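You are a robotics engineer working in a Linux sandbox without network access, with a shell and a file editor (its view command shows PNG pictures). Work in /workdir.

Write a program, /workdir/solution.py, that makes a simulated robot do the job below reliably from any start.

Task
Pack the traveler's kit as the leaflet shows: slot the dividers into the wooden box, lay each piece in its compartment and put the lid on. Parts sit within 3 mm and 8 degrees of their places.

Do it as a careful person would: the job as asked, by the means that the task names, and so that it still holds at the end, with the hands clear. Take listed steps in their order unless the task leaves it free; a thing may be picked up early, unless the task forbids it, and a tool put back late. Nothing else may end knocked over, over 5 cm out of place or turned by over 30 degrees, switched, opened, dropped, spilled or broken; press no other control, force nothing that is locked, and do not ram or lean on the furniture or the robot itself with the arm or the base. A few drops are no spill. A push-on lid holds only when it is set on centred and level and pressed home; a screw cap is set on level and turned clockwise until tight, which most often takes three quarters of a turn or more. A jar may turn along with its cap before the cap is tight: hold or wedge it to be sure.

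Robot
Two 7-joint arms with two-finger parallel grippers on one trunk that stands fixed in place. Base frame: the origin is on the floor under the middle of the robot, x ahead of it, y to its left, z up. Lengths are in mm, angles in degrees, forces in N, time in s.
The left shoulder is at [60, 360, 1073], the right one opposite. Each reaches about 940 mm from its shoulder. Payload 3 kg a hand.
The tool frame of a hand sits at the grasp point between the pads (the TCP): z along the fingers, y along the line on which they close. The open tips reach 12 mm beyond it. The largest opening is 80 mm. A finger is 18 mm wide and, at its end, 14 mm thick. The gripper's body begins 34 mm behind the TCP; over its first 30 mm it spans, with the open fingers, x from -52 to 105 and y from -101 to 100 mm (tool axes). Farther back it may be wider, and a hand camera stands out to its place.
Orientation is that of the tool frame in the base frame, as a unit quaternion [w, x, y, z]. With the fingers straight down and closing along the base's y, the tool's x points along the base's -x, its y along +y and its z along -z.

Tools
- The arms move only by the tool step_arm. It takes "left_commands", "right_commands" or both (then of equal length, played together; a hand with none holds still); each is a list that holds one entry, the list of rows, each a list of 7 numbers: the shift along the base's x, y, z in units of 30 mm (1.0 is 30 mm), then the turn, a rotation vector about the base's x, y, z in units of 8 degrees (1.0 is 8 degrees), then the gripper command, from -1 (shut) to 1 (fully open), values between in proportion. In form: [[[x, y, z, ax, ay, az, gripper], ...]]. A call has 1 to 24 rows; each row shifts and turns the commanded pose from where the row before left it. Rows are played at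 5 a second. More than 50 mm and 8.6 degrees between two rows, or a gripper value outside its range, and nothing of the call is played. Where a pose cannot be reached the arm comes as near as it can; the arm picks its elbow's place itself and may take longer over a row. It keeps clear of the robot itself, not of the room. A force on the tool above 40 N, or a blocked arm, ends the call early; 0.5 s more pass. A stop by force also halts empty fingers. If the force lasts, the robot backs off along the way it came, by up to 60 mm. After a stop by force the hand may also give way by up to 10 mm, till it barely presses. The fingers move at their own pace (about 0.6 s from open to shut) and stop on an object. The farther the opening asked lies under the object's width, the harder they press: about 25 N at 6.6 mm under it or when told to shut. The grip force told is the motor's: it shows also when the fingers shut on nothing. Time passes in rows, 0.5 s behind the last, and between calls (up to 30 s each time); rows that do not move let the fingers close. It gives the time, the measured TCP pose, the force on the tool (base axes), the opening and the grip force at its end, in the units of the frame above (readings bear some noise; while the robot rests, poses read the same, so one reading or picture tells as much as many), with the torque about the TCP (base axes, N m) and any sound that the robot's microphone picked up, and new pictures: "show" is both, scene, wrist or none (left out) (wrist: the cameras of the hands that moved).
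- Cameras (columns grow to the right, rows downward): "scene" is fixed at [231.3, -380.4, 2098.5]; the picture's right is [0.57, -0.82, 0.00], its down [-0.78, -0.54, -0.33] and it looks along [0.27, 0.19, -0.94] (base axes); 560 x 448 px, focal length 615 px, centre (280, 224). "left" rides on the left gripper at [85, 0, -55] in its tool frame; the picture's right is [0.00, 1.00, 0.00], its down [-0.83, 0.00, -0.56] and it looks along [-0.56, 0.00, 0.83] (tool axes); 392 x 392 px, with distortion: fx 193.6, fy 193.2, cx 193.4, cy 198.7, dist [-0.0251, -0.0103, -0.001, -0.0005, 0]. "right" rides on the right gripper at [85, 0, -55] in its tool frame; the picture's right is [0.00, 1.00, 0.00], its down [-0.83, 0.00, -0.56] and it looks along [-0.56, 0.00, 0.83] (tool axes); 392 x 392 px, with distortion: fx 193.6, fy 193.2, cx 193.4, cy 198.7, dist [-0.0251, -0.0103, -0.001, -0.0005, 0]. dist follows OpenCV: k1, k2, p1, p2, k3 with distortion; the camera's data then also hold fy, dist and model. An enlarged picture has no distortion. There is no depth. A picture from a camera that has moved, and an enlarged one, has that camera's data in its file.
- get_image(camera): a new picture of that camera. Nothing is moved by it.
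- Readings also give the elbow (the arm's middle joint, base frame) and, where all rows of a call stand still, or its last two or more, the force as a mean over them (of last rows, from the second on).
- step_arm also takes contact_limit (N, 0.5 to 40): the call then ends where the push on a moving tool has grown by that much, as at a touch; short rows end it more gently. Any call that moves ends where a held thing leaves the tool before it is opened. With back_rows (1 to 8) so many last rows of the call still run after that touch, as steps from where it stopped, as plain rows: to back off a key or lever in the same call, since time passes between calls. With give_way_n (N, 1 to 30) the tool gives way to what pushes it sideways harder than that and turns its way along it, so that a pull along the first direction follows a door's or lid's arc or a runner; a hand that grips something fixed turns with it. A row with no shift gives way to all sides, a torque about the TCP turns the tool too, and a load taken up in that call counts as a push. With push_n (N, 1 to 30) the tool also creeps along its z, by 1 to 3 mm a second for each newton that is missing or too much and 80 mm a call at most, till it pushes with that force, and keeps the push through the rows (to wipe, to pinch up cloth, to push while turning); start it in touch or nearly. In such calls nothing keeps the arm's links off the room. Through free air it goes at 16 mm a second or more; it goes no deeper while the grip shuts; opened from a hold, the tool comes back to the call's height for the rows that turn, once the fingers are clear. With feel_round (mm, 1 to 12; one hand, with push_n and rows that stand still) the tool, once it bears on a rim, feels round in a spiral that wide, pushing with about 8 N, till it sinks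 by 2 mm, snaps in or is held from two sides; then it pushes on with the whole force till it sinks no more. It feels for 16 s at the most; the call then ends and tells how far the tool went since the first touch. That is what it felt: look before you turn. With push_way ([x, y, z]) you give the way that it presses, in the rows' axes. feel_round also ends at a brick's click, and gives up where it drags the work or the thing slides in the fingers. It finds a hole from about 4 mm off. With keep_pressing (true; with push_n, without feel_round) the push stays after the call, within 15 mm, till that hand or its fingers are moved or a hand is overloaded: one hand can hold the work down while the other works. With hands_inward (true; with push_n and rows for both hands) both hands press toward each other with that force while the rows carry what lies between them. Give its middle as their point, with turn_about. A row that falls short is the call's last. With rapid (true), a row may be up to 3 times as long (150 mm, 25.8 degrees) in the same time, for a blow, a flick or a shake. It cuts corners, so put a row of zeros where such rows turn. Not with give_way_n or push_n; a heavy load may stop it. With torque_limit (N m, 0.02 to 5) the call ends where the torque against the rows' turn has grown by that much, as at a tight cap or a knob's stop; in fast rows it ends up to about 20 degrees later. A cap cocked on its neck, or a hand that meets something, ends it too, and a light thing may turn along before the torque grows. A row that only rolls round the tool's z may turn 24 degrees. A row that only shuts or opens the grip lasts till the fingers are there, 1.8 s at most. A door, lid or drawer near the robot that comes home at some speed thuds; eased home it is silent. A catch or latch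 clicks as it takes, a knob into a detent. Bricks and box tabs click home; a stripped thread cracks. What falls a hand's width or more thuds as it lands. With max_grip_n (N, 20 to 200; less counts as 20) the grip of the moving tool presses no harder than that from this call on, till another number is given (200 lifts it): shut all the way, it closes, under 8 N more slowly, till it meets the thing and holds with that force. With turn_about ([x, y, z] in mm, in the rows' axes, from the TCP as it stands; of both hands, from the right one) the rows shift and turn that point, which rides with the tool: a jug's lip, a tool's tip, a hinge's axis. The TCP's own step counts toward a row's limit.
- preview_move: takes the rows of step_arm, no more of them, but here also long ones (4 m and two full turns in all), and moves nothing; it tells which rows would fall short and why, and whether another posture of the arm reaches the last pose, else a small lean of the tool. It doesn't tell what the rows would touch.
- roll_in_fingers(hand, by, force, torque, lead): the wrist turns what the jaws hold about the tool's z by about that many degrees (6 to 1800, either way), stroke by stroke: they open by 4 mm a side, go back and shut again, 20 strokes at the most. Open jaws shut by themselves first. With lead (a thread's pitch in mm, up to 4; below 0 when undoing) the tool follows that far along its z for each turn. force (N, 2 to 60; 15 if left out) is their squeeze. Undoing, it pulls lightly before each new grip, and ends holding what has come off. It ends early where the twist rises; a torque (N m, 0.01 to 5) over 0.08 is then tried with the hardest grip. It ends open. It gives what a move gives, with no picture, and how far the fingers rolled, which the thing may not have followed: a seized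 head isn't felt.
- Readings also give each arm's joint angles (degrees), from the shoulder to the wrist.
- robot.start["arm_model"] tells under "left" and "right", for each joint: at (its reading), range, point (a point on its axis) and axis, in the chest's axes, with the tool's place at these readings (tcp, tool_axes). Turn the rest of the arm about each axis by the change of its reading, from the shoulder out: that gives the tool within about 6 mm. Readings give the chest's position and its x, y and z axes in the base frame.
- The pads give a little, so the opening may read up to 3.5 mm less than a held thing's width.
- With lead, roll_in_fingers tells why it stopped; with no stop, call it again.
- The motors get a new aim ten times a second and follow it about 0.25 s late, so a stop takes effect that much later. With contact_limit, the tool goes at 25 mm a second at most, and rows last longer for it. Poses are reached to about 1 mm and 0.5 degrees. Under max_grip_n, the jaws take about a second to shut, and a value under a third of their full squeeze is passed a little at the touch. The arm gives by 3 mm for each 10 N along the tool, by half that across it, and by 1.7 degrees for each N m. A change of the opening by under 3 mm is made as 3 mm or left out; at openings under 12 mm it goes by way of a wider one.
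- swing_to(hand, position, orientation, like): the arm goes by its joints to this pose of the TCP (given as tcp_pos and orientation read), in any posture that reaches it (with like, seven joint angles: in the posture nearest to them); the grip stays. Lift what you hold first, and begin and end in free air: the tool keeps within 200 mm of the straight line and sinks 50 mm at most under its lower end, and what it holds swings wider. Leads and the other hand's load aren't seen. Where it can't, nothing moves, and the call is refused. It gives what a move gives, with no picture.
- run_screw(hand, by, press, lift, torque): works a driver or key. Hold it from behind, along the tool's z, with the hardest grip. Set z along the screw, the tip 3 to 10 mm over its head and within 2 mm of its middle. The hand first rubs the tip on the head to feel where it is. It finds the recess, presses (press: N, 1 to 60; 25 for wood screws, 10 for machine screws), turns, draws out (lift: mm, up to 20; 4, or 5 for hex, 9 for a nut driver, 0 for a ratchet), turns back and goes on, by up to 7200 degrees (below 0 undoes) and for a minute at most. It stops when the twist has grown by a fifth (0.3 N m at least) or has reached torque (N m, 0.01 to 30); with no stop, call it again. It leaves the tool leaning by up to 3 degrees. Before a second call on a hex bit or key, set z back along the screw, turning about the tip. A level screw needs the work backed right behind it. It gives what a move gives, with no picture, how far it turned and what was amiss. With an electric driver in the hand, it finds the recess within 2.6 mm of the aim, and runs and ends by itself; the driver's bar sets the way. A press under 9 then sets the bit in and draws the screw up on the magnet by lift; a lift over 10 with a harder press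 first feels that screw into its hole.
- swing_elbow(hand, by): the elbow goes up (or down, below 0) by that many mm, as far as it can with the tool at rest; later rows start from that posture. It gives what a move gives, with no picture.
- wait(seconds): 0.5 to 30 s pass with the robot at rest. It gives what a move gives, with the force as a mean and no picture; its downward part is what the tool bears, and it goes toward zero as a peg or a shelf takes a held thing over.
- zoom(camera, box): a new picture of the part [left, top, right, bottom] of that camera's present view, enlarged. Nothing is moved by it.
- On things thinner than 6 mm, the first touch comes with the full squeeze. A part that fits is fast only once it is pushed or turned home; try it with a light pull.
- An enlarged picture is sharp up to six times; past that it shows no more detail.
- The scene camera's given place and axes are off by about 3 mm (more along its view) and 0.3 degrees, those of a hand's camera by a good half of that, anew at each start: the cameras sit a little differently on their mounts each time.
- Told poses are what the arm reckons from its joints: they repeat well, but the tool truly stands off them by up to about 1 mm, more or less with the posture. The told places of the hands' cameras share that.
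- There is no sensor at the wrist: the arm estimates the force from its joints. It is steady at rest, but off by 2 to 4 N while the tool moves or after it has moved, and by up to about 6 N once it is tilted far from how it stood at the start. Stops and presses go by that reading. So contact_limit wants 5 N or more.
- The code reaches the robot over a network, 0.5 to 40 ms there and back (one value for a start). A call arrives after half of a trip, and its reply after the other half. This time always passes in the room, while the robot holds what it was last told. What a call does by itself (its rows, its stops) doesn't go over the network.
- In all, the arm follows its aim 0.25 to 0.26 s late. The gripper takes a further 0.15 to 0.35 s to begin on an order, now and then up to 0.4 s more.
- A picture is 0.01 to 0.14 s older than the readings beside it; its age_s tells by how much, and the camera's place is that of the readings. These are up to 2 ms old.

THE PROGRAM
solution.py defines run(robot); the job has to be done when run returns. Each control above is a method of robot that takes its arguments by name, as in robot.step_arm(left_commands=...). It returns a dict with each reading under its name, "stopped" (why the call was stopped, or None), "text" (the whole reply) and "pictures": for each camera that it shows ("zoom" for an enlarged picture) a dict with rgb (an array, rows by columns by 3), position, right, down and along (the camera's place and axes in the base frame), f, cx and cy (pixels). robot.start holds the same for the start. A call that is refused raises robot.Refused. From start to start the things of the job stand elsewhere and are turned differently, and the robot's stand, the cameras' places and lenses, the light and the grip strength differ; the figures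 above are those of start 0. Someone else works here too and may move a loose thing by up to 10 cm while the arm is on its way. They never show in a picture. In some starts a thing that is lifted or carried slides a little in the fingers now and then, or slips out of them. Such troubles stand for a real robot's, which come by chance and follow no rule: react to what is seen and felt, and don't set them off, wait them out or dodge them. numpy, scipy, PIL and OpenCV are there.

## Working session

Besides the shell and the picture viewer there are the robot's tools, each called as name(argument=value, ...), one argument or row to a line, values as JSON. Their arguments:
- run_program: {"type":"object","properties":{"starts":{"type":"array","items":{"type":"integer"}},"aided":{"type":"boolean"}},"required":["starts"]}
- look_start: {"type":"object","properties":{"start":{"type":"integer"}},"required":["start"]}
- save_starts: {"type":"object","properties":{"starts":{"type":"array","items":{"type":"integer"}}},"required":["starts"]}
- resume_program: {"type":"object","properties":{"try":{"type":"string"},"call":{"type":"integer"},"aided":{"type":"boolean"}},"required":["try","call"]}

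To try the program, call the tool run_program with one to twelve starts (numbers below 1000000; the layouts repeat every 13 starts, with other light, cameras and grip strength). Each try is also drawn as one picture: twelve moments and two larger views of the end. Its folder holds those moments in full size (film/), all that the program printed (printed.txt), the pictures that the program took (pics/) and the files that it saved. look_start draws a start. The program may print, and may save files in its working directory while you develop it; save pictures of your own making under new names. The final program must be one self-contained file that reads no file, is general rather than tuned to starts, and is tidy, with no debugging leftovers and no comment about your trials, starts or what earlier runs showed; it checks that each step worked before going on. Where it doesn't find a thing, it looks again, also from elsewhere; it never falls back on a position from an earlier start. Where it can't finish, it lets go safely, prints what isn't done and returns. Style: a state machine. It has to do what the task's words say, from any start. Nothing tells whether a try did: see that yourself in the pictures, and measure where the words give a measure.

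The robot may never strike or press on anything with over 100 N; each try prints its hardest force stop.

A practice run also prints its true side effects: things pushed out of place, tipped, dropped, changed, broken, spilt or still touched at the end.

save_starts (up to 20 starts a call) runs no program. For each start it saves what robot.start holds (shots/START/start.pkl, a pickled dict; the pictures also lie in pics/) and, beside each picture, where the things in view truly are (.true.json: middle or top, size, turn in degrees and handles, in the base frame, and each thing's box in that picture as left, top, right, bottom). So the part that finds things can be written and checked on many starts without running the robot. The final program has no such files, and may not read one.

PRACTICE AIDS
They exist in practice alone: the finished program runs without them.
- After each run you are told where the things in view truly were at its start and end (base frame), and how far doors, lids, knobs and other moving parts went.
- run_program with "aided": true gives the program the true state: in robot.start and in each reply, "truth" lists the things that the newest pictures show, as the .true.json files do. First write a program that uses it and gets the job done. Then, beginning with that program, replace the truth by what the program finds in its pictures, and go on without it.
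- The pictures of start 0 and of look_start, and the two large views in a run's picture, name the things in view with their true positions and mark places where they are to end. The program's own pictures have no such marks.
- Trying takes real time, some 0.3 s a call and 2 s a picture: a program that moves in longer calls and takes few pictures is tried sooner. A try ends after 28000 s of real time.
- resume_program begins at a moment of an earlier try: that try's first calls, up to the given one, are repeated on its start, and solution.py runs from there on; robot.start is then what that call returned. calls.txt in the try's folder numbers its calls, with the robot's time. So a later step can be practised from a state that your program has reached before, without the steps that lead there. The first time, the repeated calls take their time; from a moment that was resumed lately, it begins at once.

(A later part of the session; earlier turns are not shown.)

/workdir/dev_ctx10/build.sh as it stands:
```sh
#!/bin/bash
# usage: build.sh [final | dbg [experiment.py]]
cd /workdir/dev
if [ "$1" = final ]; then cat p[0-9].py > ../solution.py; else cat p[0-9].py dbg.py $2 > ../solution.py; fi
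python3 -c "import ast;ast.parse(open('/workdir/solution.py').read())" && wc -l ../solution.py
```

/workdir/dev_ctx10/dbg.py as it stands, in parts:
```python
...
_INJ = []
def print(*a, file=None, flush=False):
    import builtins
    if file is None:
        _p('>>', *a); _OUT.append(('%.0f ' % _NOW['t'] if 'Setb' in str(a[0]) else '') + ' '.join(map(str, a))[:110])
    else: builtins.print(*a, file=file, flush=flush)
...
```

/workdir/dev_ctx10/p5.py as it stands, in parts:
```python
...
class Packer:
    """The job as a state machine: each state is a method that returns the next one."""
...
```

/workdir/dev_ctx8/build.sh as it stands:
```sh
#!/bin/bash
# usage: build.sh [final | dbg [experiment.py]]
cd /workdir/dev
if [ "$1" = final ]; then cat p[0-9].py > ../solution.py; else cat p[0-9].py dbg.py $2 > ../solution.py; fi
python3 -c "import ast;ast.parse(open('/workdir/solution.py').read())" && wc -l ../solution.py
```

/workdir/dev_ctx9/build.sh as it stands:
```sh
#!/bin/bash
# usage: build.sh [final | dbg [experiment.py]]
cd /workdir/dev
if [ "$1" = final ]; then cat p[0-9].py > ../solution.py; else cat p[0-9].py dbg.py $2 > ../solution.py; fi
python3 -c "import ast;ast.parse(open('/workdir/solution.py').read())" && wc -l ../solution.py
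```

run_program(
  starts=[79,92],
  aided=true,
)

```text
start 79: the program ran to its end; ended at 1038 s after 840 calls; force stops 0; side effects: none; picture: runs/041_start79/film.png
truly, at the start (base frame, mm): keepsake box middle [795.0, -131.0, 760.0], turned -92.0 degrees; long divider middle [671.0, 136.0, 755.0], turned -79.0 degrees; short divider middle [605.0, 123.0, 755.0], turned -79.0 degrees; short divider middle [638.0, 130.0, 755.0], turned -79.0 degrees; bee seal tin middle [896.0, -335.0, 748.0], turned 111.0 degrees; tree seal tin middle [833.0, -459.0, 748.0], turned 161.0 degrees; teal washi tape middle [913.0, -122.0, 747.0], turned 162.0 degrees; postage stamp box middle [613.0, -37.0, 748.0], turned -133.0 degrees; pink ticket bundle middle [627.0, -424.0, 748.0], turned 36.0 degrees; manila tag bundle middle [781.0, -364.0, 747.0], turned -44.0 degrees; red washi tape middle [600.0, -257.0, 747.0], turned -128.0 degrees; little brass key middle [671.0, -240.0, 753.0], turned -73.0 degrees; keepsake box lid middle [824.0, 148.0, 756.0], turned -105.0 degrees; divider rest middle [638.0, 130.0, 746.0], turned -79.0 degrees; key rest middle [670.0, -239.0, 745.0], turned -73.0 degrees; teal box inner wall middle [735.0, 327.0, 741.0], turned to -0.0 degrees (shut 90.0, open 0.0)
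truly, at the end (base frame, mm): keepsake box middle [704.0, -67.0, 760.0], turned -38.0 degrees; long divider middle [704.0, -67.0, 756.0], turned -38.0 degrees; short divider middle [668.0, -40.0, 756.0], turned -128.0 degrees; short divider middle [723.0, -81.0, 756.0], turned -127.0 degrees; bee seal tin middle [662.0, 9.0, 753.0], turned -37.0 degrees; teal washi tape middle [717.0, -33.0, 752.0], turned 154.0 degrees; postage stamp box middle [676.0, -88.0, 753.0], turned -37.0 degrees; little brass key middle [739.0, -136.0, 762.0], turned -37.0 degrees; keepsake box lid middle [705.0, -67.0, 790.0], turned -38.0 degrees; key rest middle [670.0, -239.0, 745.0], turned -73.0 degrees; teal box left front ear middle [607.0, 387.0, 741.0], turned to -0.0 degrees (shut 90.0, open 0.0); teal box left side middle [606.0, 489.0, 741.0], turned to 0.0 degrees (shut 90.0, open 0.0); teal box front wall middle [735.0, 387.0, 741.0], turned to -0.0 degrees (shut 90.0, open 0.0); teal box middle [735.0, 489.0, 741.0], turned 0.0 degrees; teal box wall top middle [735.0, 357.0, 741.0], turned to -0.0 degrees (shut 90.0, open 0.0); teal box inner wall middle [735.0, 327.0, 741.0], turned to -0.0 degrees (shut 90.0, open 0.0)
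truly, parts that move: teal box inner wall turns from 90 (shut) to 0 (open) degrees: -0 at the start, -0 to -0 on the way, -0 at the end; teal box left front ear turns from 90 (shut) to 0 (open) degrees: -0 at the start, -0 to -0 on the way, -0 at the end; teal box left side turns from 90 (shut) to 0 (open) degrees: 0 at the start, 0 to 0 on the way, 0 at the end; teal box wall top turns from 90 (shut) to 0 (open) degrees: -0 at the start, -0 to -0 on the way, -0 at the end; teal box front wall turns from 90 (shut) to 0 (open) degrees: -0 at the start, -0 to -0 on the way, -0 at the end
313 Setback: the bee tin has moved in the fingers.
465 Setback: the tree tin has moved in the fingers.
650 Setback: the held thing slipped out of the fingers.
pics 165 cpu 40

start 92: the program ran to its end; ended at 783 s after 639 calls; force stops 0; side effects: none; picture: runs/041_start92/film.png
truly, at the start (base frame, mm): keepsake box middle [795.0, -131.0, 760.0], turned -92.0 degrees; long divider middle [671.0, 136.0, 755.0], turned -79.0 degrees; short divider middle [605.0, 123.0, 755.0], turned -79.0 degrees; short divider middle [638.0, 130.0, 755.0], turned -79.0 degrees; bee seal tin middle [896.0, -335.0, 748.0], turned 111.0 degrees; tree seal tin middle [833.0, -459.0, 748.0], turned 161.0 degrees; teal washi tape middle [913.0, -122.0, 747.0], turned 162.0 degrees; postage stamp box middle [613.0, -37.0, 748.0], turned -133.0 degrees; pink ticket bundle middle [627.0, -424.0, 748.0], turned 36.0 degrees; manila tag bundle middle [781.0, -364.0, 747.0], turned -44.0 degrees; red washi tape middle [600.0, -257.0, 747.0], turned -128.0 degrees; little brass key middle [671.0, -240.0, 753.0], turned -73.0 degrees; keepsake box lid middle [824.0, 148.0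, 756.0], turned -105.0 degrees; divider rest middle [638.0, 130.0, 746.0], turned -79.0 degrees; teal box left front ear middle [607.0, 387.0, 741.0], turned to -0.0 degrees (shut 90.0, open 0.0); key rest middle [670.0, -239.0, 745.0], turned -73.0 degrees
truly, at the end (base frame, mm): keepsake box middle [692.0, -71.0, 760.0], turned -57.0 degrees; long divider middle [692.0, -71.0, 756.0], turned -57.0 degrees; short divider middle [705.0, -91.0, 756.0], turned -147.0 degrees; short divider middle [668.0, -32.0, 756.0], turned -147.0 degrees; bee seal tin middle [679.0, 14.0, 753.0], turned -57.0 degrees; tree seal tin middle [620.0, -24.0, 753.0], turned -58.0 degrees; postage stamp box middle [658.0, -81.0, 753.0], turned -58.0 degrees; manila tag bundle middle [701.0, -147.0, 752.0], turned -58.0 degrees; red washi tape middle [716.0, -43.0, 767.0], turned 175.0 degrees; little brass key middle [703.0, -147.0, 762.0], turned -57.0 degrees; keepsake box lid middle [692.0, -70.0, 790.0], turned -57.0 degrees; key rest middle [670.0, -239.0, 745.0], turned -73.0 degrees; teal box left front ear middle [607.0, 387.0, 741.0], turned to -0.0 degrees (shut 90.0, open 0.0); teal box left side middle [606.0, 489.0, 741.0], turned to 0.0 degrees (shut 90.0, open 0.0); teal box left back ear middle [607.0, 590.0, 741.0], turned to 0.0 degrees (shut 90.0, open 0.0); teal box front wall middle [735.0, 387.0, 741.0], turned to -0.0 degrees (shut 90.0, open 0.0)
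truly, parts that move: teal box left front ear turns from 90 (shut) to 0 (open) degrees: -0 at the start, -0 to -0 on the way, -0 at the end; teal box left side turns from 90 (shut) to 0 (open) degrees: 0 at the start, 0 to 0 on the way, 0 at the end; teal box left back ear turns from 90 (shut) to 0 (open) degrees: 0 at the start, 0 to 0 on the way, 0 at the end; teal box inner wall turns from 90 (shut) to 0 (open) degrees: -0 at the start, -0 to -0 on the way, -0 at the end; teal box wall top turns from 90 (shut) to 0 (open) degrees: -0 at the start, -0 to -0 on the way, -0 at the end; teal box front wall turns from 90 (shut) to 0 (open) degrees: -0 at the start, -0 to -0 on the way, -0 at the end

pics 134 cpu 30
```

```bash
cd /workdir; cat > dev/inj2.py <<'EOF'
MOST_SETBACKS = 9
_run0 = _run
class _Stop(Exception): pass
def experiment(robot):
    rng = np.random.default_rng(int(abs(robot.start['left_tcp_pos'][0]) * 10 + abs(robot.start['right_tcp_pos'][1]) * 1000))
    _INJ.append([['long divider', 'first short divider', 'second short divider'][rng.integers(3)], 'level', int(rng.integers(3, 11))])
    print(str(_INJ))
    ch = Packer.choose
    def choose(s):
        if not s.unchecked and s.todo[0] == 'bee tin': print('dividers done'); return s.finish
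        return ch(s)
    Packer.choose = choose
    _run0(robot)
EOF
dev/build.sh dbg inj2.py; sed -n 1,455p dev/p2.py | grep -n "^def \|^class "
```

```text
2317 ../solution.py
15:def soft_step(value, width):
19:def hand_blocks(opening):
27:def blocked(eye, points, pose, blocks):
41:def in_sight(tool, points, screens):
50:class View:
100:def edge_profiles(view, pixels, normals, reach, golden):
111:def facing(edges, eye):
116:def edge_evidence(views, edges, place, values, screens, radius, golden):
139:def best_shift(profiles, slopes, ranges):
157:def align(views, edges, place, ranges, screens=lambda pose: (), golden=False):
196:def cell_points(z):
200:def cells_of(points):
206:def paint(raster, outline, value, corner=CORNER, cell=CELL):
211:def footprint(name, pose, margin=0.0):
215:def corners_of(name, pose):
220:def colour_map(views, colour, z):
231:def search(views, kind, allowed, base=TABLE):
252:def border(plane, starts, yaws, sideways):
267:def box_model(fittings):
278:def fit(views, name, pose, shift=4.0, turn=4.0, rise=0.0, lean=0.0, screens=(), fittings=()):
297:def exposed(views, name, pose, screens):
304:def best_of(fits, views, name, screens):
310:def fit_held(views, name, tool, held):
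321:def balance(heights, along):
328:def come_to_rest(length, pose, ground):
335:def flat_spots(views, length, start, ground):
356:def fit_flat(views, name, face, screens):
369:def rummage(views, name, start, ground, screens):
389:def end_sign(views, name, pose, screens=()):
404:def seal_turn(view, pose):
415:def seal_relief(view, pose, radius):
424:def seal_moved(first, second, held):
433:def identify(views, name, pose, shift, screens=()):
447:def calibrate(views, name, pose):
```

run_program(
  starts=[130,131,132,133,134,135],
  aided=true,
)

```text
start 130: the program ran to its end; ended at 331 s after 232 calls; force stops 0; side effects: none; picture: runs/042_start130/film.png
truly, at the start (base frame, mm): keepsake box middle [772.0, -143.0, 760.0], turned -89.0 degrees; long divider middle [668.0, 153.0, 755.0], turned -99.0 degrees; short divider middle [601.0, 164.0, 755.0], turned -99.0 degrees; short divider middle [634.0, 158.0, 755.0], turned -99.0 degrees; bee seal tin middle [771.0, -343.0, 748.0], turned 51.0 degrees; tree seal tin middle [694.0, -400.0, 748.0], turned 107.0 degrees; teal washi tape middle [836.0, -382.0, 747.0], turned -91.0 degrees; postage stamp box middle [629.0, -236.0, 748.0], turned -45.0 degrees; pink ticket bundle middle [592.0, -390.0, 748.0], turned 144.0 degrees; manila tag bundle middle [644.0, -482.0, 747.0], turned 40.0 degrees; red washi tape middle [806.0, -471.0, 747.0], turned -8.0 degrees; little brass key middle [615.0, -28.0, 753.0], turned -84.0 degrees; keepsake box lid middle [825.0, 128.0, 756.0], turned -89.0 degrees; divider rest middle [634.0, 158.0, 746.0], turned -99.0 degrees; key rest middle [613.0, -27.0, 745.0], turned -84.0 degrees; teal box inner wall middle [735.0, 327.0, 741.0], turned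 to -0.0 degrees (shut 90.0, open 0.0)
truly, at the end (base frame, mm): keepsake box middle [739.0, -124.0, 760.0], turned -89.0 degrees; long divider middle [739.0, -124.0, 756.0], turned -89.0 degrees; short divider middle [738.0, -79.0, 756.0], turned -179.0 degrees; short divider middle [739.0, -147.0, 756.0], turned -179.0 degrees; bee seal tin middle [771.0, -343.0, 748.0], turned 51.0 degrees; tree seal tin middle [694.0, -400.0, 748.0], turned 107.0 degrees; teal washi tape middle [836.0, -382.0, 747.0], turned -91.0 degrees; postage stamp box middle [629.0, -236.0, 748.0], turned -45.0 degrees; pink ticket bundle middle [592.0, -390.0, 748.0], turned 144.0 degrees; manila tag bundle middle [644.0, -482.0, 747.0], turned 40.0 degrees; red washi tape middle [806.0, -471.0, 747.0], turned -8.0 degrees; little brass key middle [614.0, -28.0, 753.0], turned -85.0 degrees; keepsake box lid middle [825.0, 128.0, 756.0], turned -89.0 degrees; teal box left front ear middle [607.0, 387.0, 741.0], turned to -0.0 degrees (shut 90.0, open 0.0); teal box left side middle [606.0, 489.0, 741.0], turned to 0.0 degrees (shut 90.0, open 0.0); teal box left back ear middle [607.0, 590.0, 741.0], turned to 0.0 degrees (shut 90.0, open 0.0)
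truly, parts that move: teal box inner wall turns from 90 (shut) to 0 (open) degrees: -0 at the start, -0 to -0 on the way, -0 at the end; teal box left front ear turns from 90 (shut) to 0 (open) degrees: -0 at the start, -0 to -0 on the way, -0 at the end; teal box left side turns from 90 (shut) to 0 (open) degrees: 0 at the start, 0 to 0 on the way, 0 at the end; teal box left back ear turns from 90 (shut) to 0 (open) degrees: 0 at the start, 0 to 0 on the way, 0 at the end; teal box wall top turns from 90 (shut) to 0 (open) degrees: -0 at the start, -0 to -0 on the way, -0 at the end
[['long divider', 'level', 9]]
101 Setback: the held thing slipped out of the fingers.
dividers done
Not done: bee tin, tree tin, teal tape, stamp box, pink tickets, manila tags, red tape, key, lid
pics 45 cpu 46

start 131: the program ran to its end; ended at 774 s after 541 calls; force stops 0; side effects: none; picture: runs/042_start131/film.png
truly, at the start (base frame, mm): keepsake box middle [795.0, -131.0, 760.0], turned -92.0 degrees; long divider middle [671.0, 136.0, 755.0], turned -79.0 degrees; short divider middle [605.0, 123.0, 755.0], turned -79.0 degrees; short divider middle [638.0, 130.0, 755.0], turned -79.0 degrees; bee seal tin middle [896.0, -335.0, 748.0], turned 111.0 degrees; tree seal tin middle [833.0, -459.0, 748.0], turned 161.0 degrees; teal washi tape middle [913.0, -122.0, 747.0], turned 162.0 degrees; postage stamp box middle [613.0, -37.0, 748.0], turned -133.0 degrees; pink ticket bundle middle [627.0, -424.0, 748.0], turned 36.0 degrees; manila tag bundle middle [781.0, -364.0, 747.0], turned -44.0 degrees; red washi tape middle [600.0, -257.0, 747.0], turned -128.0 degrees; little brass key middle [671.0, -240.0, 753.0], turned -73.0 degrees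; keepsake box lid middle [824.0, 148.0, 756.0], turned -105.0 degrees; key rest middle [670.0, -239.0, 745.0], turned -73.0 degrees; divider rest middle [638.0, 130.0, 746.0], turned -79.0 degrees; teal box inner wall middle [735.0, 327.0, 741.0], turned to -0.0 degrees (shut 90.0, open 0.0)
truly, at the end (base frame, mm): keepsake box middle [738.0, -132.0, 760.0], turned -52.0 degrees; long divider middle [705.0, 130.0, 741.0], turned -86.0 degrees; short divider middle [604.0, 123.0, 755.0], turned -79.0 degrees; short divider middle [637.0, 130.0, 755.0], turned -79.0 degrees; bee seal tin middle [896.0, -335.0, 748.0], turned 111.0 degrees; tree seal tin middle [833.0, -459.0, 748.0], turned 161.0 degrees; teal washi tape middle [913.0, -122.0, 747.0], turned 162.0 degrees; postage stamp box middle [613.0, -37.0, 748.0], turned -133.0 degrees; pink ticket bundle middle [627.0, -424.0, 748.0], turned 36.0 degrees; manila tag bundle middle [781.0, -364.0, 747.0], turned -44.0 degrees; red washi tape middle [600.0, -257.0, 747.0], turned -128.0 degrees; little brass key middle [671.0, -240.0, 753.0], turned -73.0 degrees; keepsake box lid middle [825.0, 148.0, 756.0], turned -104.0 degrees; key rest middle [670.0, -239.0, 745.0], turned -73.0 degrees; teal box left front ear middle [607.0, 387.0, 741.0], turned to -0.0 degrees (shut 90.0, open 0.0); teal box left side middle [606.0, 489.0, 741.0], turned to 0.0 degrees (shut 90.0, open 0.0)
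truly, parts that move: teal box inner wall turns from 90 (shut) to 0 (open) degrees: -0 at the start, -0 to -0 on the way, -0 at the end; teal box left front ear turns from 90 (shut) to 0 (open) degrees: -0 at the start, -0 to -0 on the way, -0 at the end; teal box left side turns from 90 (shut) to 0 (open) degrees: 0 at the start, 0 to 0 on the way, 0 at the end; teal box wall top turns from 90 (shut) to 0 (open) degrees: -0 at the start, -0 to -0 on the way, -0 at the end; teal box left back ear turns from 90 (shut) to 0 (open) degrees: 0 at the start, 0 to 0 on the way, 0 at the end
[['long divider', 'level', 4]]
118 Setback: the held thing slipped out of the fingers.
188 Setback: it found no way there; nothing moved.
247 Setback: no way to the long divider was found.
285 Setback: the long divider is not where it was.
348 Setback: it found no way there; nothing moved.
430 Setback: it found no way there; nothing moved.
515 Setback: it found no way there; nothing moved.
598 Setback: it found no way there; nothing moved.
676 Setback: it found no way there; nothing moved.
759 Setback: it found no way there; nothing moved.
Not done: long divider, first short divider, second short divider, bee tin, tree tin, teal tape, stamp box, pi
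pics 81 cpu 113

start 132: the program ran to its end; ended at 585 s after 424 calls; force stops 0; side effects: none; picture: runs/042_start132/film.png
truly, at the start (base frame, mm): keepsake box middle [824.0, -139.0, 760.0], turned -89.0 degrees; long divider middle [657.0, 49.0, 755.0], turned -89.0 degrees; short divider middle [589.0, 48.0, 755.0], turned -89.0 degrees; short divider middle [623.0, 49.0, 755.0], turned -89.0 degrees; bee seal tin middle [709.0, -136.0, 748.0], turned -69.0 degrees; tree seal tin middle [594.0, -492.0, 748.0], turned -32.0 degrees; teal washi tape middle [810.0, -453.0, 747.0], turned 35.0 degrees; postage stamp box middle [596.0, -247.0, 748.0], turned 171.0 degrees; pink ticket bundle middle [643.0, -368.0, 748.0], turned -115.0 degrees; manila tag bundle middle [781.0, -342.0, 747.0], turned -58.0 degrees; red washi tape middle [852.0, -318.0, 747.0], turned -6.0 degrees; little brass key middle [587.0, -153.0, 753.0], turned -98.0 degrees; keepsake box lid middle [786.0, 132.0, 756.0], turned -102.0 degrees; key rest middle [586.0, -152.0, 745.0], turned -98.0 degrees; divider rest middle [623.0, 49.0, 746.0], turned -89.0 degrees
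truly, at the end (base frame, mm): keepsake box middle [743.0, -138.0, 760.0], turned -90.0 degrees; long divider middle [743.0, -138.0, 756.0], turned -90.0 degrees; short divider middle [744.0, -163.0, 756.0], turned -180.0 degrees; short divider middle [742.0, -93.0, 756.0], turned 0.0 degrees; bee seal tin middle [720.0, -400.0, 748.0], turned -92.0 degrees; tree seal tin middle [594.0, -492.0, 748.0], turned -32.0 degrees; teal washi tape middle [810.0, -453.0, 747.0], turned 35.0 degrees; postage stamp box middle [596.0, -247.0, 748.0], turned 171.0 degrees; pink ticket bundle middle [643.0, -368.0, 748.0], turned -115.0 degrees; manila tag bundle middle [781.0, -342.0, 747.0], turned -58.0 degrees; red washi tape middle [852.0, -318.0, 747.0], turned -6.0 degrees; little brass key middle [587.0, -153.0, 753.0], turned -98.0 degrees; keepsake box lid middle [786.0, 132.0, 756.0], turned -102.0 degrees; key rest middle [586.0, -152.0, 745.0], turned -98.0 degrees; teal box left front ear middle [607.0, 387.0, 741.0], turned to -0.0 degrees (shut 90.0, open 0.0); teal box left side middle [606.0, 489.0, 741.0], turned to 0.0 degrees (shut 90.0, open 0.0)
truly, parts that move: teal box left front ear turns from 90 (shut) to 0 (open) degrees: -0 at the start, -0 to -0 on the way, -0 at the end; teal box left side turns from 90 (shut) to 0 (open) degrees: 0 at the start, 0 to 0 on the way, 0 at the end; teal box left back ear turns from 90 (shut) to 0 (open) degrees: 0 at the start, 0 to 0 on the way, 0 at the end; teal box inner wall turns from 90 (shut) to 0 (open) degrees: -0 at the start, -0 to -0 on the way, -0 at the end
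[['first short divider', 'level', 7]]
179 Setback: the held thing slipped out of the fingers.
238 Setback: it found no way there; nothing moved.
242 Setback: the held thing slipped out of the fingers.
311 Setback: it found no way there; nothing moved.
382 Setback: it found no way there; nothing moved.
dividers done
Not done: bee tin, tree tin, teal tape, stamp box, pink tickets, manila tags, red tape, key, lid
pics 65 cpu 42

start 133: the program ran to its end; ended at 582 s after 436 calls; force stops 0; side effects: none; picture: runs/042_start133/film.png
truly, at the start (base frame, mm): keepsake box middle [775.0, -130.0, 760.0], turned -90.0 degrees; long divider middle [667.0, 100.0, 755.0], turned -83.0 degrees; short divider middle [600.0, 92.0, 755.0], turned -83.0 degrees; short divider middle [634.0, 96.0, 755.0], turned -83.0 degrees; bee seal tin middle [902.0, -206.0, 748.0], turned -170.0 degrees; tree seal tin middle [643.0, -263.0, 748.0], turned -152.0 degrees; teal washi tape middle [916.0, -462.0, 747.0], turned -75.0 degrees; postage stamp box middle [790.0, -375.0, 748.0], turned -126.0 degrees; pink ticket bundle middle [647.0, -409.0, 748.0], turned -55.0 degrees; manila tag bundle middle [857.0, -303.0, 747.0], turned 94.0 degrees; red washi tape middle [778.0, -442.0, 747.0], turned 156.0 degrees; little brass key middle [605.0, -123.0, 753.0], turned -56.0 degrees; keepsake box lid middle [799.0, 139.0, 756.0], turned -89.0 degrees; divider rest middle [634.0, 96.0, 746.0], turned -83.0 degrees; key rest middle [604.0, -123.0, 745.0], turned -56.0 degrees; teal box inner wall middle [735.0, 327.0, 741.0], turned to -0.0 degrees (shut 90.0, open 0.0)
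truly, at the end (base frame, mm): keepsake box middle [752.0, -139.0, 760.0], turned -85.0 degrees; long divider middle [752.0, -139.0, 756.0], turned -85.0 degrees; short divider middle [572.0, 78.0, 744.0], turned -78.0 degrees; short divider middle [748.0, -94.0, 756.0], turned -175.0 degrees; bee seal tin middle [902.0, -206.0, 748.0], turned -170.0 degrees; tree seal tin middle [643.0, -263.0, 748.0], turned -152.0 degrees; teal washi tape middle [916.0, -462.0, 747.0], turned -75.0 degrees; postage stamp box middle [790.0, -375.0, 748.0], turned -126.0 degrees; pink ticket bundle middle [647.0, -409.0, 748.0], turned -55.0 degrees; manila tag bundle middle [857.0, -303.0, 747.0], turned 94.0 degrees; red washi tape middle [778.0, -442.0, 747.0], turned 156.0 degrees; little brass key middle [605.0, -123.0, 753.0], turned -56.0 degrees; keepsake box lid middle [799.0, 139.0, 756.0], turned -89.0 degrees; teal box left front ear middle [607.0, 387.0, 741.0], turned to -0.0 degrees (shut 90.0, open 0.0); teal box left side middle [606.0, 489.0, 741.0], turned to 0.0 degrees (shut 90.0, open 0.0); key rest middle [604.0, -123.0, 745.0], turned -56.0 degrees
truly, parts that move: teal box inner wall turns from 90 (shut) to 0 (open) degrees: -0 at the start, -0 to -0 on the way, -0 at the end; teal box left front ear turns from 90 (shut) to 0 (open) degrees: -0 at the start, -0 to -0 on the way, -0 at the end; teal box left side turns from 90 (shut) to 0 (open) degrees: 0 at the start, 0 to 0 on the way, 0 at the end; teal box left back ear turns from 90 (shut) to 0 (open) degrees: 0 at the start, 0 to 0 on the way, 0 at the end; teal box wall top turns from 90 (shut) to 0 (open) degrees: -0 at the start, -0 to -0 on the way, -0 at the end
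[['second short divider', 'level', 4]]
202 Setback: the held thing slipped out of the fingers.
232 Setback: the second short divider is not where it was.
258 Setback: the second short divider is not where it was.
295 Setback: no way to the second short divider was found.
347 Setback: the fingers found no second short divider.
395 Setback: no way to the second short divider was found.
452 Setback: the fingers found no second short divider.
502 Setback: the second short divider is not where it was.
538 Setback: the second short divider is not where it was.
576 Setback: no way to the second short divider was found.
Not done: second short divider, bee tin, tree tin, teal tape, stamp box, pink tickets, manila tags, red tape, 
pics 80 cpu 79

start 134: the program ran to its end; ended at 584 s after 449 calls; force stops 0; side effects: none; picture: runs/042_start134/film.png
truly, at the start (base frame, mm): keepsake box middle [740.0, -222.0, 760.0], turned -91.0 degrees; long divider middle [683.0, 70.0, 755.0], turned -88.0 degrees; short divider middle [615.0, 68.0, 755.0], turned -88.0 degrees; short divider middle [649.0, 69.0, 755.0], turned -88.0 degrees; bee seal tin middle [881.0, -251.0, 748.0], turned 26.0 degrees; tree seal tin middle [606.0, -402.0, 748.0], turned -94.0 degrees; teal washi tape middle [809.0, -517.0, 747.0], turned 174.0 degrees; postage stamp box middle [644.0, -583.0, 748.0], turned 174.0 degrees; pink ticket bundle middle [856.0, -423.0, 748.0], turned 136.0 degrees; manila tag bundle middle [683.0, -411.0, 747.0], turned 3.0 degrees; red washi tape middle [780.0, -452.0, 747.0], turned 159.0 degrees; little brass key middle [609.0, -237.0, 753.0], turned -112.0 degrees; keepsake box lid middle [823.0, 61.0, 756.0], turned -94.0 degrees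; divider rest middle [649.0, 69.0, 746.0], turned -88.0 degrees; teal box inner wall middle [735.0, 227.0, 741.0], turned to -0.0 degrees (shut 90.0, open 0.0); teal box wall top middle [735.0, 257.0, 741.0], turned to -0.0 degrees (shut 90.0, open 0.0)
truly, at the end (base frame, mm): keepsake box middle [741.0, -222.0, 760.0], turned -91.0 degrees; long divider middle [687.0, -24.0, 776.0], turned -88.0 degrees; short divider middle [615.0, 68.0, 755.0], turned -88.0 degrees; short divider middle [649.0, 69.0, 755.0], turned -88.0 degrees; bee seal tin middle [881.0, -251.0, 748.0], turned 26.0 degrees; tree seal tin middle [606.0, -402.0, 748.0], turned -94.0 degrees; teal washi tape middle [809.0, -517.0, 747.0], turned 174.0 degrees; postage stamp box middle [644.0, -583.0, 748.0], turned 174.0 degrees; pink ticket bundle middle [856.0, -423.0, 748.0], turned 136.0 degrees; manila tag bundle middle [683.0, -411.0, 747.0], turned 3.0 degrees; red washi tape middle [780.0, -452.0, 747.0], turned 159.0 degrees; little brass key middle [609.0, -237.0, 753.0], turned -112.0 degrees; keepsake box lid middle [823.0, 61.0, 756.0], turned -94.0 degrees; key rest middle [609.0, -235.0, 745.0], turned -112.0 degrees; teal box left side middle [606.0, 389.0, 741.0], turned to 0.0 degrees (shut 90.0, open 0.0); teal box left back ear middle [607.0, 490.0, 741.0], turned to 0.0 degrees (shut 90.0, open 0.0)
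truly, parts that move: teal box inner wall turns from 90 (shut) to 0 (open) degrees: -0 at the start, -0 to -0 on the way, -0 at the end; teal box wall top turns from 90 (shut) to 0 (open) degrees: -0 at the start, -0 to -0 on the way, -0 at the end; teal box left side turns from 90 (shut) to 0 (open) degrees: 0 at the start, 0 to 0 on the way, 0 at the end; teal box left back ear turns from 90 (shut) to 0 (open) degrees: 0 at the start, 0 to 0 on the way, 0 at the end; teal box left front ear turns from 90 (shut) to 0 (open) degrees: -0 at the start, -0 to -0 on the way, -0 at the end
[['long divider', 'level', 8]]
76 Setback: the held thing slipped out of the fingers.
104 Setback: the long divider is not where it was.
150 Setback: no way to the long divider was found.
192 Setback: no way to the long divider was found.
250 Setback: the fingers found no long divider.
Not done: long divider, first short divider, second short divider, bee tin, tree tin, teal tape, stamp box, pi
pics 88 cpu 70

start 135: the program ran to its end; ended at 678 s after 508 calls; force stops 0; side effects: none; picture: runs/042_start135/film.png
truly, at the start (base frame, mm): keepsake box middle [750.0, -150.0, 760.0], turned -93.0 degrees; long divider middle [688.0, 114.0, 755.0], turned -78.0 degrees; short divider middle [621.0, 100.0, 755.0], turned -78.0 degrees; short divider middle [654.0, 107.0, 755.0], turned -78.0 degrees; bee seal tin middle [882.0, -303.0, 748.0], turned -91.0 degrees; tree seal tin middle [715.0, -486.0, 748.0], turned -117.0 degrees; teal washi tape middle [647.0, -407.0, 747.0], turned -81.0 degrees; postage stamp box middle [867.0, -479.0, 748.0], turned 154.0 degrees; pink ticket bundle middle [629.0, -330.0, 748.0], turned 179.0 degrees; manila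 tag bundle middle [741.0, -406.0, 747.0], turned 152.0 degrees; red washi tape middle [727.0, -328.0, 747.0], turned 53.0 degrees; little brass key middle [593.0, -64.0, 753.0], turned -63.0 degrees; keepsake box lid middle [820.0, 151.0, 756.0], turned -90.0 degrees; divider rest middle [654.0, 107.0, 746.0], turned -78.0 degrees; key rest middle [591.0, -63.0, 745.0], turned -63.0 degrees; teal box left front ear middle [607.0, 387.0, 741.0], turned to -0.0 degrees (shut 90.0, open 0.0)
truly, at the end (base frame, mm): keepsake box middle [751.0, -150.0, 760.0], turned -93.0 degrees; long divider middle [751.0, -150.0, 756.0], turned -93.0 degrees; short divider middle [583.0, 45.0, 741.0], turned -71.0 degrees; short divider middle [753.0, -105.0, 756.0], turned 178.0 degrees; bee seal tin middle [882.0, -303.0, 748.0], turned -91.0 degrees; tree seal tin middle [715.0, -486.0, 748.0], turned -117.0 degrees; teal washi tape middle [647.0, -407.0, 747.0], turned -81.0 degrees; postage stamp box middle [867.0, -479.0, 748.0], turned 154.0 degrees; pink ticket bundle middle [629.0, -330.0, 748.0], turned 179.0 degrees; manila tag bundle middle [741.0, -406.0, 747.0], turned 152.0 degrees; red washi tape middle [727.0, -328.0, 747.0], turned 53.0 degrees; little brass key middle [593.0, -64.0, 753.0], turned -63.0 degrees; keepsake box lid middle [820.0, 151.0, 756.0], turned -90.0 degrees; teal box left front ear middle [607.0, 387.0, 741.0], turned to -0.0 degrees (shut 90.0, open 0.0); teal box left side middle [606.0, 489.0, 741.0], turned to 0.0 degrees (shut 90.0, open 0.0); teal box left back ear middle [607.0, 590.0, 741.0], turned to 0.0 degrees (shut 90.0, open 0.0)
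truly, parts that move: teal box left front ear turns from 90 (shut) to 0 (open) degrees: -0 at the start, -0 to -0 on the way, -0 at the end; teal box left side turns from 90 (shut) to 0 (open) degrees: 0 at the start, 0 to 0 on the way, 0 at the end; teal box left back ear turns from 90 (shut) to 0 (open) degrees: 0 at the start, 0 to 0 on the way, 0 at the end; teal box inner wall turns from 90 (shut) to 0 (open) degrees: -0 at the start, -0 to -0 on the way, -0 at the end; teal box wall top turns from 90 (shut) to 0 (open) degrees: -0 at the start, -0 to -0 on the way, -0 at the end
[['second short divider', 'level', 6]]
174 Setback: the held thing slipped out of the fingers.
205 Setback: the second short divider is not where it was.
231 Setback: the second short divider is not where it was.
286 Setback: the fingers found no second short divider.
352 Setback: the fingers found no second short divider.
416 Setback: the fingers found no second short divider.
480 Setback: the fingers found no second short divider.
546 Setback: the fingers found no second short divider.
609 Setback: the fingers found no second short divider.
671 Setback: the fingers found no second short divider.
Not done: second short divider, bee tin, tree tin, teal tape, stamp box, pink tickets, manila tags, red tape, 
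pics 82 cpu 64
```

```bash
cd /workdir; cat dev/t/lg.sh; sed -n 318,388p dev/p2.py; awk '$1>=174 && $1<=290' runs/042_start135/log.txt | grep -v "  fit.*\(tin\|tape\|stamp\|pink\|manila\|key\|lid\)" | cut -c1-220 | head -90
```

```text
#!/bin/bash
# lg.sh RUN t0 t1 [q] : log lines within the times
f=$(ls -d /workdir/runs/$1* | head -1)/log.txt
awk -v a=$2 -v b=$3 '$1+0>=a && $1+0<=b' $f | sed -e 's/step_ //; s/ \+/ /g; s/\[ /[/g; s/{.contact_limit.: \([0-9]*\)}/cl\1/; s/stopped in row/STOP/' | if [ "$4" = q ]; then sed 's/ F \[[^]]*\]//'; elif [ "$4" = v ]; then grep -v '#'; else sed 's/ q \[[^]]*\]//'; fi | cut -c1-${W:-150}
    return inverse(tool) @ place(None, values)[0], quality


def balance(heights, along):
    """The height of the middle, and the slope, at which a beam comes to rest on the ground heights along it."""
    slopes = span(-0.4, 0.4, 0.02)
    middles = np.array([(heights - slope * along).max(-1) for slope in slopes])
    return middles.min(0), slopes[middles.argmin(0)]


def come_to_rest(length, pose, ground):
    """How a long thing lies if it is let down from this pose onto the ground, given as a height for each cell."""
    pose, along = laid_on(0, pose), span(-length / 2, length / 2, 2)
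    height, slope = balance(ground[cells_of(apply(pose, grid(along, [0], [0])))], along)
    return shifted(pose, height * UP) @ frame(pitch=-np.degrees(np.arctan(slope)))


def flat_spots(views, length, start, ground):
    """The likeliest poses of a flat divider's upper face near the start: two long edges with an even band between."""
    def strength(first, second):
        change = np.linalg.norm(first - second, axis=-1)
        return (change / (change + 0.1)).mean(-1)

    steps, along = grid(span(-60, 60, 12), span(-90, 90, 2), span(-50, 50, 2)), np.linspace(-0.47, 0.47, 16) * length
    middles, yaws = apply(start, at_height(steps[:, :2], 0)), yaw_of(start) + steps[:, 2]
    lines = middles[:, None] + along[:, None] * heading(yaws)[:, None]
    heights, slopes = balance(cv2.dilate(ground, np.ones((5, 5)))[cells_of(lines)], along)
    lines[..., 2] = heights[:, None] + 3 + slopes[:, None] * along
    for view in views:
        sides = [lines + side * heading(yaws + 90)[:, None] for side in (-13, -8.5, 8.5, 13)]
        tones = [view.sample(view.project(side.reshape(-1, 3))).reshape(lines.shape) for side in sides]
        merit = np.minimum(strength(*tones[:2]), strength(*tones[2:])) - strength(*tones[1:3])
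        for _ in range(5):
            best = merit.argmax()
            merit[(np.abs(steps - steps[best]) < (20, 9, 7)).all(1)] = -1
            yield frame(lines[best].mean(0), yaws[best], -np.degrees(np.arctan(slopes[best])))


def fit_flat(views, name, face, screens):
    """The pose and fit of a divider whose upper face is near that pose; its notches tell which way round it lies."""
    def notched(pose):
        lines = [apply(pose, grid(span(x - 5, x + 5, 0.4), [upper_face(pose)[1, 3]], [z])) for x, z in NOTCHES[name]]
        return sum(np.ptp(view.sample(view.project(line))[:, 0]) for view in views for line in lines)

    pose = face @ inverse(upper_face(frame(roll=90)))
    for ranges in ((16, 6), 4, 8, (6, 25)), (4, 2, 3, (2, 10)):
        pose, quality = fit(views, name, pose, *ranges, screens)
    turns = [frame((0, 0, 11), yaw, pitch) @ frame((0, 0, -11)) for yaw, pitch in grid((0, 180), (0, 180))]
    return max((pose @ turn for turn in turns), key=notched), quality


def rummage(views, name, start, ground, screens):
    """The poses, each with its fit, at which a thing that fell from the start pose onto the ground may lie."""
    kind, tries = KINDS[name], []
    if name in DIVIDERS or name == "key":
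        for x, y in grid((-16, 0, 16), (-32, -16, 0, 16, 32)):
            for length in (kind.size[0], 20):  # its ends may have caught on something or not
                guess = come_to_rest(length, start @ frame((x, y, 0)), ground)
                tries += [fit(views, name, guess @ frame(yaw=yaw), 9, 10, 4, (4, 0), screens)
                          for yaw in np.arange(0, kind.turn, 180)]
    if name in DIVIDERS:
        return tries + [fit_flat(views, name, face, screens) for face in flat_spots(views, kind.size[0], start, ground)]
    near = paint(np.zeros(SHAPE, np.uint8), disc(220, *start[:2, 3]), 1) > 0
    support = cv2.dilate(ground, np.ones((15, 15)))
    for base in TABLE + np.array([0, 10, 22, 38]):
        guess = search(views, kind, near & (ground < base + 7) & (support > base - 9), base)[0]
        lean = 12, 0 if name == "key" else 12
        tries.append(fit(views, name, guess, 7, 8 if kind.turn else 0, 7, lean, screens))
    return tries


 174.4 SETBACK the held thing slipped out of the fingers
 174.4 >> Setback: the held thing slipped out of the fingers.
 174.4 STATE recover second short divider
 175.5 #137 step_ r n3 [636.9, 71.2, 830.6] yaw 89.4 lean 0.3 w 0.0 F [0.3, 0.5, -0.5] q [44, 48, -9, 83, 8, 50, -57, -170]   
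 177.0 #138 step_ r n3 [636.9, 71.2, 830.6] yaw 89.4 lean 0.3 w 16.0 F [0.4, 0.4, -0.6] q [44, 48, -9, 83, 8, 50, -57, -170]   
 177.7 #139 step_ r n1 [636.9, 71.2, 830.6] yaw 89.4 lean 0.3 w 16.0 F [0.3, 0.4, -0.6] q [44, 48, -9, 83, 8, 50, -57, -170]   
 178.4 #140 step_ r n1 [636.9, 71.2, 830.7] yaw 89.4 lean 0.3 w 16.0 F [0.4, 0.5, -0.6] q [44, 48, -9, 83, 8, 50, -57, -170]   
 178.4 STATE survey second short divider
 180.5 #141 step_ r n8 [636.4, 70.8, 1084.4] yaw 89.4 lean 0.1 w 80.0 F [0.3, -0.4, -2.7] q [42, 33, -8, 70, 4, 78, -55, -207]   
 182.8 #142 step_ r n9 [567.5, 36.8, 1085.3] yaw 37.8 lean 0.6 w 80.0 F [1.3, 0.3, -2.6] q [53, 17, -17, 95, 5, 69, -3, -241]   
 185.9 #145 step_ r n8 [672.5, -160.9, 1085.0] yaw 17.8 lean 0.2 w 80.0 F [0.2, 0.1, 0.1] q [42, 18, -27, 95, 9, 69, -5, -277]   
 187.3 #146 swing r n0 [672.7, -161.4, 1084.7] yaw 17.8 lean 0.2 w 80.0 F [-0.4, 0.2, -0.7] q [20, 16, -2, 94, 1, 69, 0, -306]   
 190.1 #149 step_ r n6 [705.2, -346.2, 1085.3] yaw -1.9 lean 0.3 w 80.0 F [0.0, 1.4, -0.3] q [9, 17, -9, 95, 3, 69, 1, -346]   
 191.0 #150 step_ r n2 [705.1, -382.0, 1085.4] yaw -1.9 lean 0.3 w 80.0 F [1.3, 2.0, -0.8] q [7, 17, -10, 94, 3, 69, -2, -354]   
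 192.0   fit33 box v[25, 26, 27] q0.96 [ 750.3 -149.2  740.2] 87.4/0.0 moved [ 0.8 -2.3  0.2] -2.6 err [-0.7  0.8  0.2] -179.6 tilt 0
 192.0   fit35 divider rest v[25, 26, 27] q0.72 [654.8 108.8 740. ] 102.0/0.0 moved [ 0.1 -4.3  0. ] 0.0 
 192.0   dividers {'secon': [690.0, 127.0, 103.0]}
 192.0 STATE choose second short divider
 195.1 #153 step_ r n2 [704.3, -345.8, 1084.7] yaw -1.9 lean 0.3 w 80.0 F [0.7, 0.4, -3.0] q [9, 16, -9, 95, 3, 69, 1, -346]   
 197.9 #154 step_ r n8 [685.3, -98.6, 1085.0] yaw 19.6 lean 0.1 w 80.0 F [0.1, 0.1, -0.4] q [22, 23, 1, 85, 0, 72, 3, -285]   
 198.9 #155 swing r n0 [685.2, -98.3, 1085.3] yaw 19.6 lean 0.2 w 80.0 F [1.2, 1.8, -0.8] q [31, 23, -11, 85, 5, 72, 0, -270]   
 201.0 #156 step_ r n7 [667.1, 107.9, 1085.7] yaw 37.4 lean 0.1 w 80.0 F [1.7, 1.7, 0.0] q [39, 49, -3, 42, 2, 89, 0, -179]   
 202.5 #157 step_ r n1 [666.5, 109.1, 1085.3] yaw 37.4 lean 0.2 w 80.0 F [0.9, 0.4, -0.2] q [39, 50, -3, 41, 2, 89, 0, -178]   
 204.2 #158 step_ r n6 [669.3, 111.3, 910.0] yaw 37.4 lean 0.2 w 80.0 F [0.7, -0.1, -0.9] q [39, 52, -2, 63, 2, 65, 0, -174]   
 205.2   sign second short divider 0.0
 205.2   ident45 second short divider v[28] q0.24 [692.3 128.3 744. ] 102.1/0.0 moved [ 0.8 -2.1  0. ] -0.8 err [109.3  83.3  14. ] 173.1 tilt 90
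 205.2 SETBACK the second short divider is not where it was
 205.2 >> Setback: the second short divider is not where it was.
 205.2 STATE recover second short divider
 205.9 #161 step_ r n1 [669.3, 111.3, 910.2] yaw 37.4 lean 0.2 w 80.0 F [0.2, 0.0, -1.6] q [39, 52, -2, 63, 2, 65, 0, -174]   
 206.7 #162 step_ r n1 [669.3, 111.3, 910.2] yaw 37.4 lean 0.2 w 80.0 F [0.1, 0.0, -1.6] q [39, 52, -2, 63, 2, 65, 0, -174]   
 206.7 STATE survey second short divider
 208.4 #163 step_ r n6 [666.3, 109.0, 1085.4] yaw 37.4 lean 0.1 w 80.0 F [2.5, 1.5, -1.0] q [38, 49, -2, 42, 1, 89, 0, -180]   
 209.8 #164 step_ r n4 [568.0, 37.1, 1085.0] yaw 37.8 lean 0.0 w 80.0 F [1.2, 0.3, -1.3] q [42, 17, -4, 94, 1, 69, -1, -252]   
 213.0 #167 step_ r n8 [672.9, -160.5, 1084.9] yaw 18.2 lean 0.2 w 80.0 F [-0.2, 1.6, -1.1] q [29, 17, -12, 95, 4, 69, -2, -295]   
 215.7 #170 step_ r n6 [704.8, -345.9, 1085.0] yaw -2.1 lean 0.2 w 80.0 F [1.2, 1.6, -0.6] q [18, 17, -19, 94, 6, 69, 0, -334]   
 216.9 #171 swing r n0 [705.3, -345.8, 1085.1] yaw -2.1 lean 0.0 w 80.0 F [1.5, 1.8, -0.5] q [6, 17, -5, 94, 2, 69, 2, -351]   
 217.8 #172 step_ r n2 [704.4, -381.9, 1084.9] yaw -2.1 lean 0.1 w 80.0 F [0.9, 1.0, -0.7] q [3, 17, -6, 94, 2, 69, -1, -359]   
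 218.8   fit46 box v[29, 30, 31] q0.96 [ 750.4 -148.9  740.1] 87.4/0.0 moved [ 1.1 -2.4  0.1] -2.6 err [-0.6  1.1  0.1] -179.6 tilt 0
 218.8   fit48 divider rest v[29, 30, 31] q0.69 [654.9 109.2 740. ] 102.0/0.0 moved [ 0.4 -0.2  0. ] 0.1 
 218.8   dividers {'secon': [691.0, 127.0, 103.0]}
 218.8 STATE choose second short divider
 222.0 #175 step_ r n2 [704.9, -346.0, 1085.1] yaw -2.1 lean 0.0 w 80.0 F [0.6, 1.4, -0.5] q [6, 17, -5, 94, 2, 69, 2, -351]   
 224.1 #176 step_ r n8 [685.5, -99.0, 1085.1] yaw 19.2 lean 0.2 w 80.0 F [1.0, -0.3, -1.3] q [19, 23, 5, 85, -2, 72, 5, -289]   
 225.3 #177 swing r n0 [685.7, -99.1, 1085.0] yaw 19.2 lean 0.2 w 80.0 F [0.9, 0.7, -2.4] q [32, 23, -11, 85, 5, 72, 1, -269]   
 227.2 #178 step_ r n7 [666.6, 107.8, 1085.1] yaw 37.4 lean 0.3 w 80.0 F [0.7, 1.4, -1.0] q [39, 49, -3, 42, 2, 89, 0, -179]   
 227.9 #179 step_ r n1 [666.8, 108.2, 1084.9] yaw 37.3 lean 0.3 w 80.0 F [0.2, 2.1, -0.8] q [39, 49, -3, 42, 2, 89, 0, -179]   
 229.7 #180 step_ r n6 [670.0, 110.2, 910.2] yaw 37.8 lean 0.3 w 80.0 F [-0.1, 1.3, 0.1] q [39, 52, -2, 63, 2, 65, -1, -174]   
 230.7   sign second short divider 0.0
 230.7   ident58 second short divider v[32] q0.25 [692.2 128.3 744. ] 102.1/0.0 moved [ 1.3 -1.9  0. ] -0.9 err [109.2  83.3  14. ] 173.1 tilt 90
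 230.7 SETBACK the second short divider is not where it was
 230.7 >> Setback: the second short divider is not where it was.
 230.7 STATE recover second short divider
 231.4 #183 step_ r n1 [669.9, 110.2, 910.0] yaw 37.8 lean 0.3 w 80.0 F [1.3, 1.7, -0.3] q [39, 52, -2, 63, 2, 65, -1, -174]   
 232.1 #184 step_ r n1 [669.9, 110.2, 910.0] yaw 37.8 lean 0.3 w 80.0 F [1.3, 1.7, -0.4] q [39, 52, -2, 63, 2, 65, -1, -174]   
 232.1 STATE survey second short divider
 233.8 #185 step_ r n6 [666.8, 107.5, 1085.1] yaw 37.8 lean 0.3 w 80.0 F [1.4, 1.2, -1.3] q [38, 49, -2, 43, 1, 89, -1, -180]   
 235.2 #186 step_ r n4 [567.3, 36.9, 1085.0] yaw 37.7 lean 0.1 w 80.0 F [0.3, 0.8, -1.1] q [42, 16, -5, 95, 1, 69, 0, -252]   
 238.3 #189 step_ r n8 [673.1, -161.6, 1084.9] yaw 17.9 lean 0.3 w 80.0 F [0.0, 0.6, -0.9] q [29, 17, -13, 95, 4, 69, -3, -294]   
 241.1 #192 step_ r n6 [705.0, -345.8, 1085.4] yaw -1.9 lean 0.3 w 80.0 F [0.3, 0.2, -1.4] q [18, 18, -20, 94, 6, 70, -1, -333]   
 242.3 #193 swing r n0 [705.0, -346.3, 1085.4] yaw -1.9 lean 0.3 w 80.0 F [-0.5, 0.3, -0.3] q [5, 17, -4, 94, 1, 69, 2, -352]   
 243.2 #194 step_ r n2 [705.1, -381.5, 1084.9] yaw -1.9 lean 0.3 w 80.0 F [1.1, 1.2, -2.0] q [3, 17, -5, 94, 2, 69, -1, -360]   
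 244.2   fit59 box v[33, 34, 35] q0.96 [ 750.4 -149.   740.1] 87.4/0.0 moved [ 1.  -2.4  0.1] -2.6 err [-0.6  1.   0.1] -179.6 tilt 0
 244.2   fit61 divider rest v[33, 34, 35] q0.70 [655.  109.1 740. ] 102.0/0.0 moved [-0.1 -0.1  0. ] -0.0 
 244.2   dividers {'secon': [691.0, 127.0, 103.0]}
 246.9 #197 step_ r n2 [705.1, -345.5, 1085.2] yaw -1.9 lean 0.2 w 80.0 F [0.2, -0.3, -1.5] q [5, 17, -4, 94, 1, 69, 2, -351]   
 248.9 #198 step_ r n7 [691.9, -124.1, 1085.2] yaw 17.2 lean 0.2 w 80.0 F [0.6, 0.9, -0.7] q [17, 22, 5, 86, -2, 72, 4, -298]   
 250.1 #199 swing r n0 [692.5, -124.9, 1084.5] yaw 17.2 lean 0.1 w 80.0 F [0.6, 1.9, -2.1] q [30, 23, -11, 86, 4, 72, 0, -277]   
 252.0 #200 step_ r n7 [677.4, 94.5, 1085.3] yaw 36.2 lean 0.1 w 80.0 F [-0.7, 0.5, -0.7] q [38, 50, -3, 41, 2, 89, 0, -184]   
 252.7 #201 step_ r n1 [677.3, 94.3, 1084.8] yaw 36.1 lean 0.2 w 80.0 F [-0.1, 1.8, -1.3] q [38, 50, -3, 41, 2, 89, 0, -184]   
 254.2 #202 step_ r n5 [679.6, 96.0, 929.9] yaw 36.1 lean 0.2 w 80.0 F [0.8, 0.9, -0.3] q [38, 51, -2, 62, 2, 68, 0, -181]   
 256.2 #205 step_ r n2 [658.0, 124.9, 930.3] yaw 39.2 lean 0.1 w 80.0 F [2.3, 1.7, -1.0] q [41, 50, -4, 63, 3, 67, -1, -168]   
 257.2   rummage71 second short divider v[36, 37] q0.39 [737.3 127.8 741.7] 92.7/3.9 moved [ -9.4 -45.8   1.7] -10.4 err [154.4  82.1  11.6] 163.7 tilt 90
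 257.2   rummage72 second short divider v[36, 37] q0.72 [776.8 111.7 764.8] -89.2/56.9 moved [-34.  -80.6  24.8] 167.7 err [184.5  66.7  17.7] -18.2 tilt 90
 257.2 STATE choose second short divider
 263.4 #208 step_ r n3 [702.7, 63.1, 930.6] yaw 33.6 lean 0.2 w 80.0 F [1.1, 2.0, -1.9] q [36, 50, -5, 63, 4, 67, -2, -190]   
 264.1 #209 step_ r n1 [703.0, 62.6, 927.6] yaw 33.6 lean 0.2 w 80.0 F [0.6, 1.7, -0.1] q [36, 50, -5, 63, 4, 67, -2, -190]   
 265.1   fit73 second short divider v[38] q0.74 [776.7 110.6 764.7] -89.4/56.9 moved [ 1.1 -0.   0.1] -0.0 err [184.5  65.6  17.7] -18.4 tilt 90
 265.1 STATE plan_packing second short divider
 266.2 #212 step_ r n3 [703.4, 62.6, 1020.2] yaw 33.6 lean 0.2 w 80.0 F [1.0, -0.3, -1.5] q [36, 48, -5, 54, 4, 78, -2, -196]   
 269.1 #213 step_ r n8 [583.0, -155.0, 1020.2] yaw 15.5 lean 0.3 w 80.0 F [0.6, 1.4, -0.9] q [32, 6, -11, 120, 1, 55, 5, -314]   
 271.8 #214 step_ r n7 [480.6, -340.3, 1020.1] yaw 0.0 lean 0.3 w 80.0 F [1.4, 0.6, -0.6] q [23, -19, -20, 146, -8, 53, 9, -398]   
 272.5 #215 swing r n0 [480.1, -339.9, 1020.1] yaw 0.0 lean 0.2 w 80.0 F [0.6, 0.9, -1.5] q [23, -19, -20, 146, -8, 53, 9, -398]   
 272.5 STATE fetch second short divider
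 275.4 #216 step_ l n8 [599.5, 242.9, 1050.0] yaw -44.5 lean 0.7 w 40.0 F [-2.1, 0.1, 1.3] q [22, 2, -9, 120, 0, 59, -32, 338]   
 277.3 #217 swing l n0 [598.8, 241.8, 1049.6] yaw -44.6 lean 0.7 w 40.0 F [-1.6, 0.3, 2.2] q [22, 2, -9, 120, 0, 59, -32, 338]   
 279.5 #218 step_ l n8 [768.1, 53.0, 1049.7] yaw -89.4 lean 1.2 w 40.0 F [-1.2, 0.2, 1.1] q [24, 50, 0, 45, -1, 85, -66, 241]   
 281.4 #219 step_ l n7 [767.8, 53.6, 827.6] yaw -89.2 lean 1.2 w 40.0 F [-1.8, 1.5, 0.4] q [23, 59, 1, 62, -2, 59, -64, 236]   
 282.4   fit74 second short divider v[39] q0.66 [778.  110.5 765.5] -89.8/56.9 moved [ 0.1  0.  -1.6] -0.0 err [185.8  65.6  18.5] -18.8 tilt 90
 283.6 #222 step_ l n3 [769.3, 54.0, 782.2] yaw -89.7 lean 1.7 w 31.0 F [-0.3, 0.8, 0.7] q [23, 65, 1, 59, -3, 57, -64, 233]   
```

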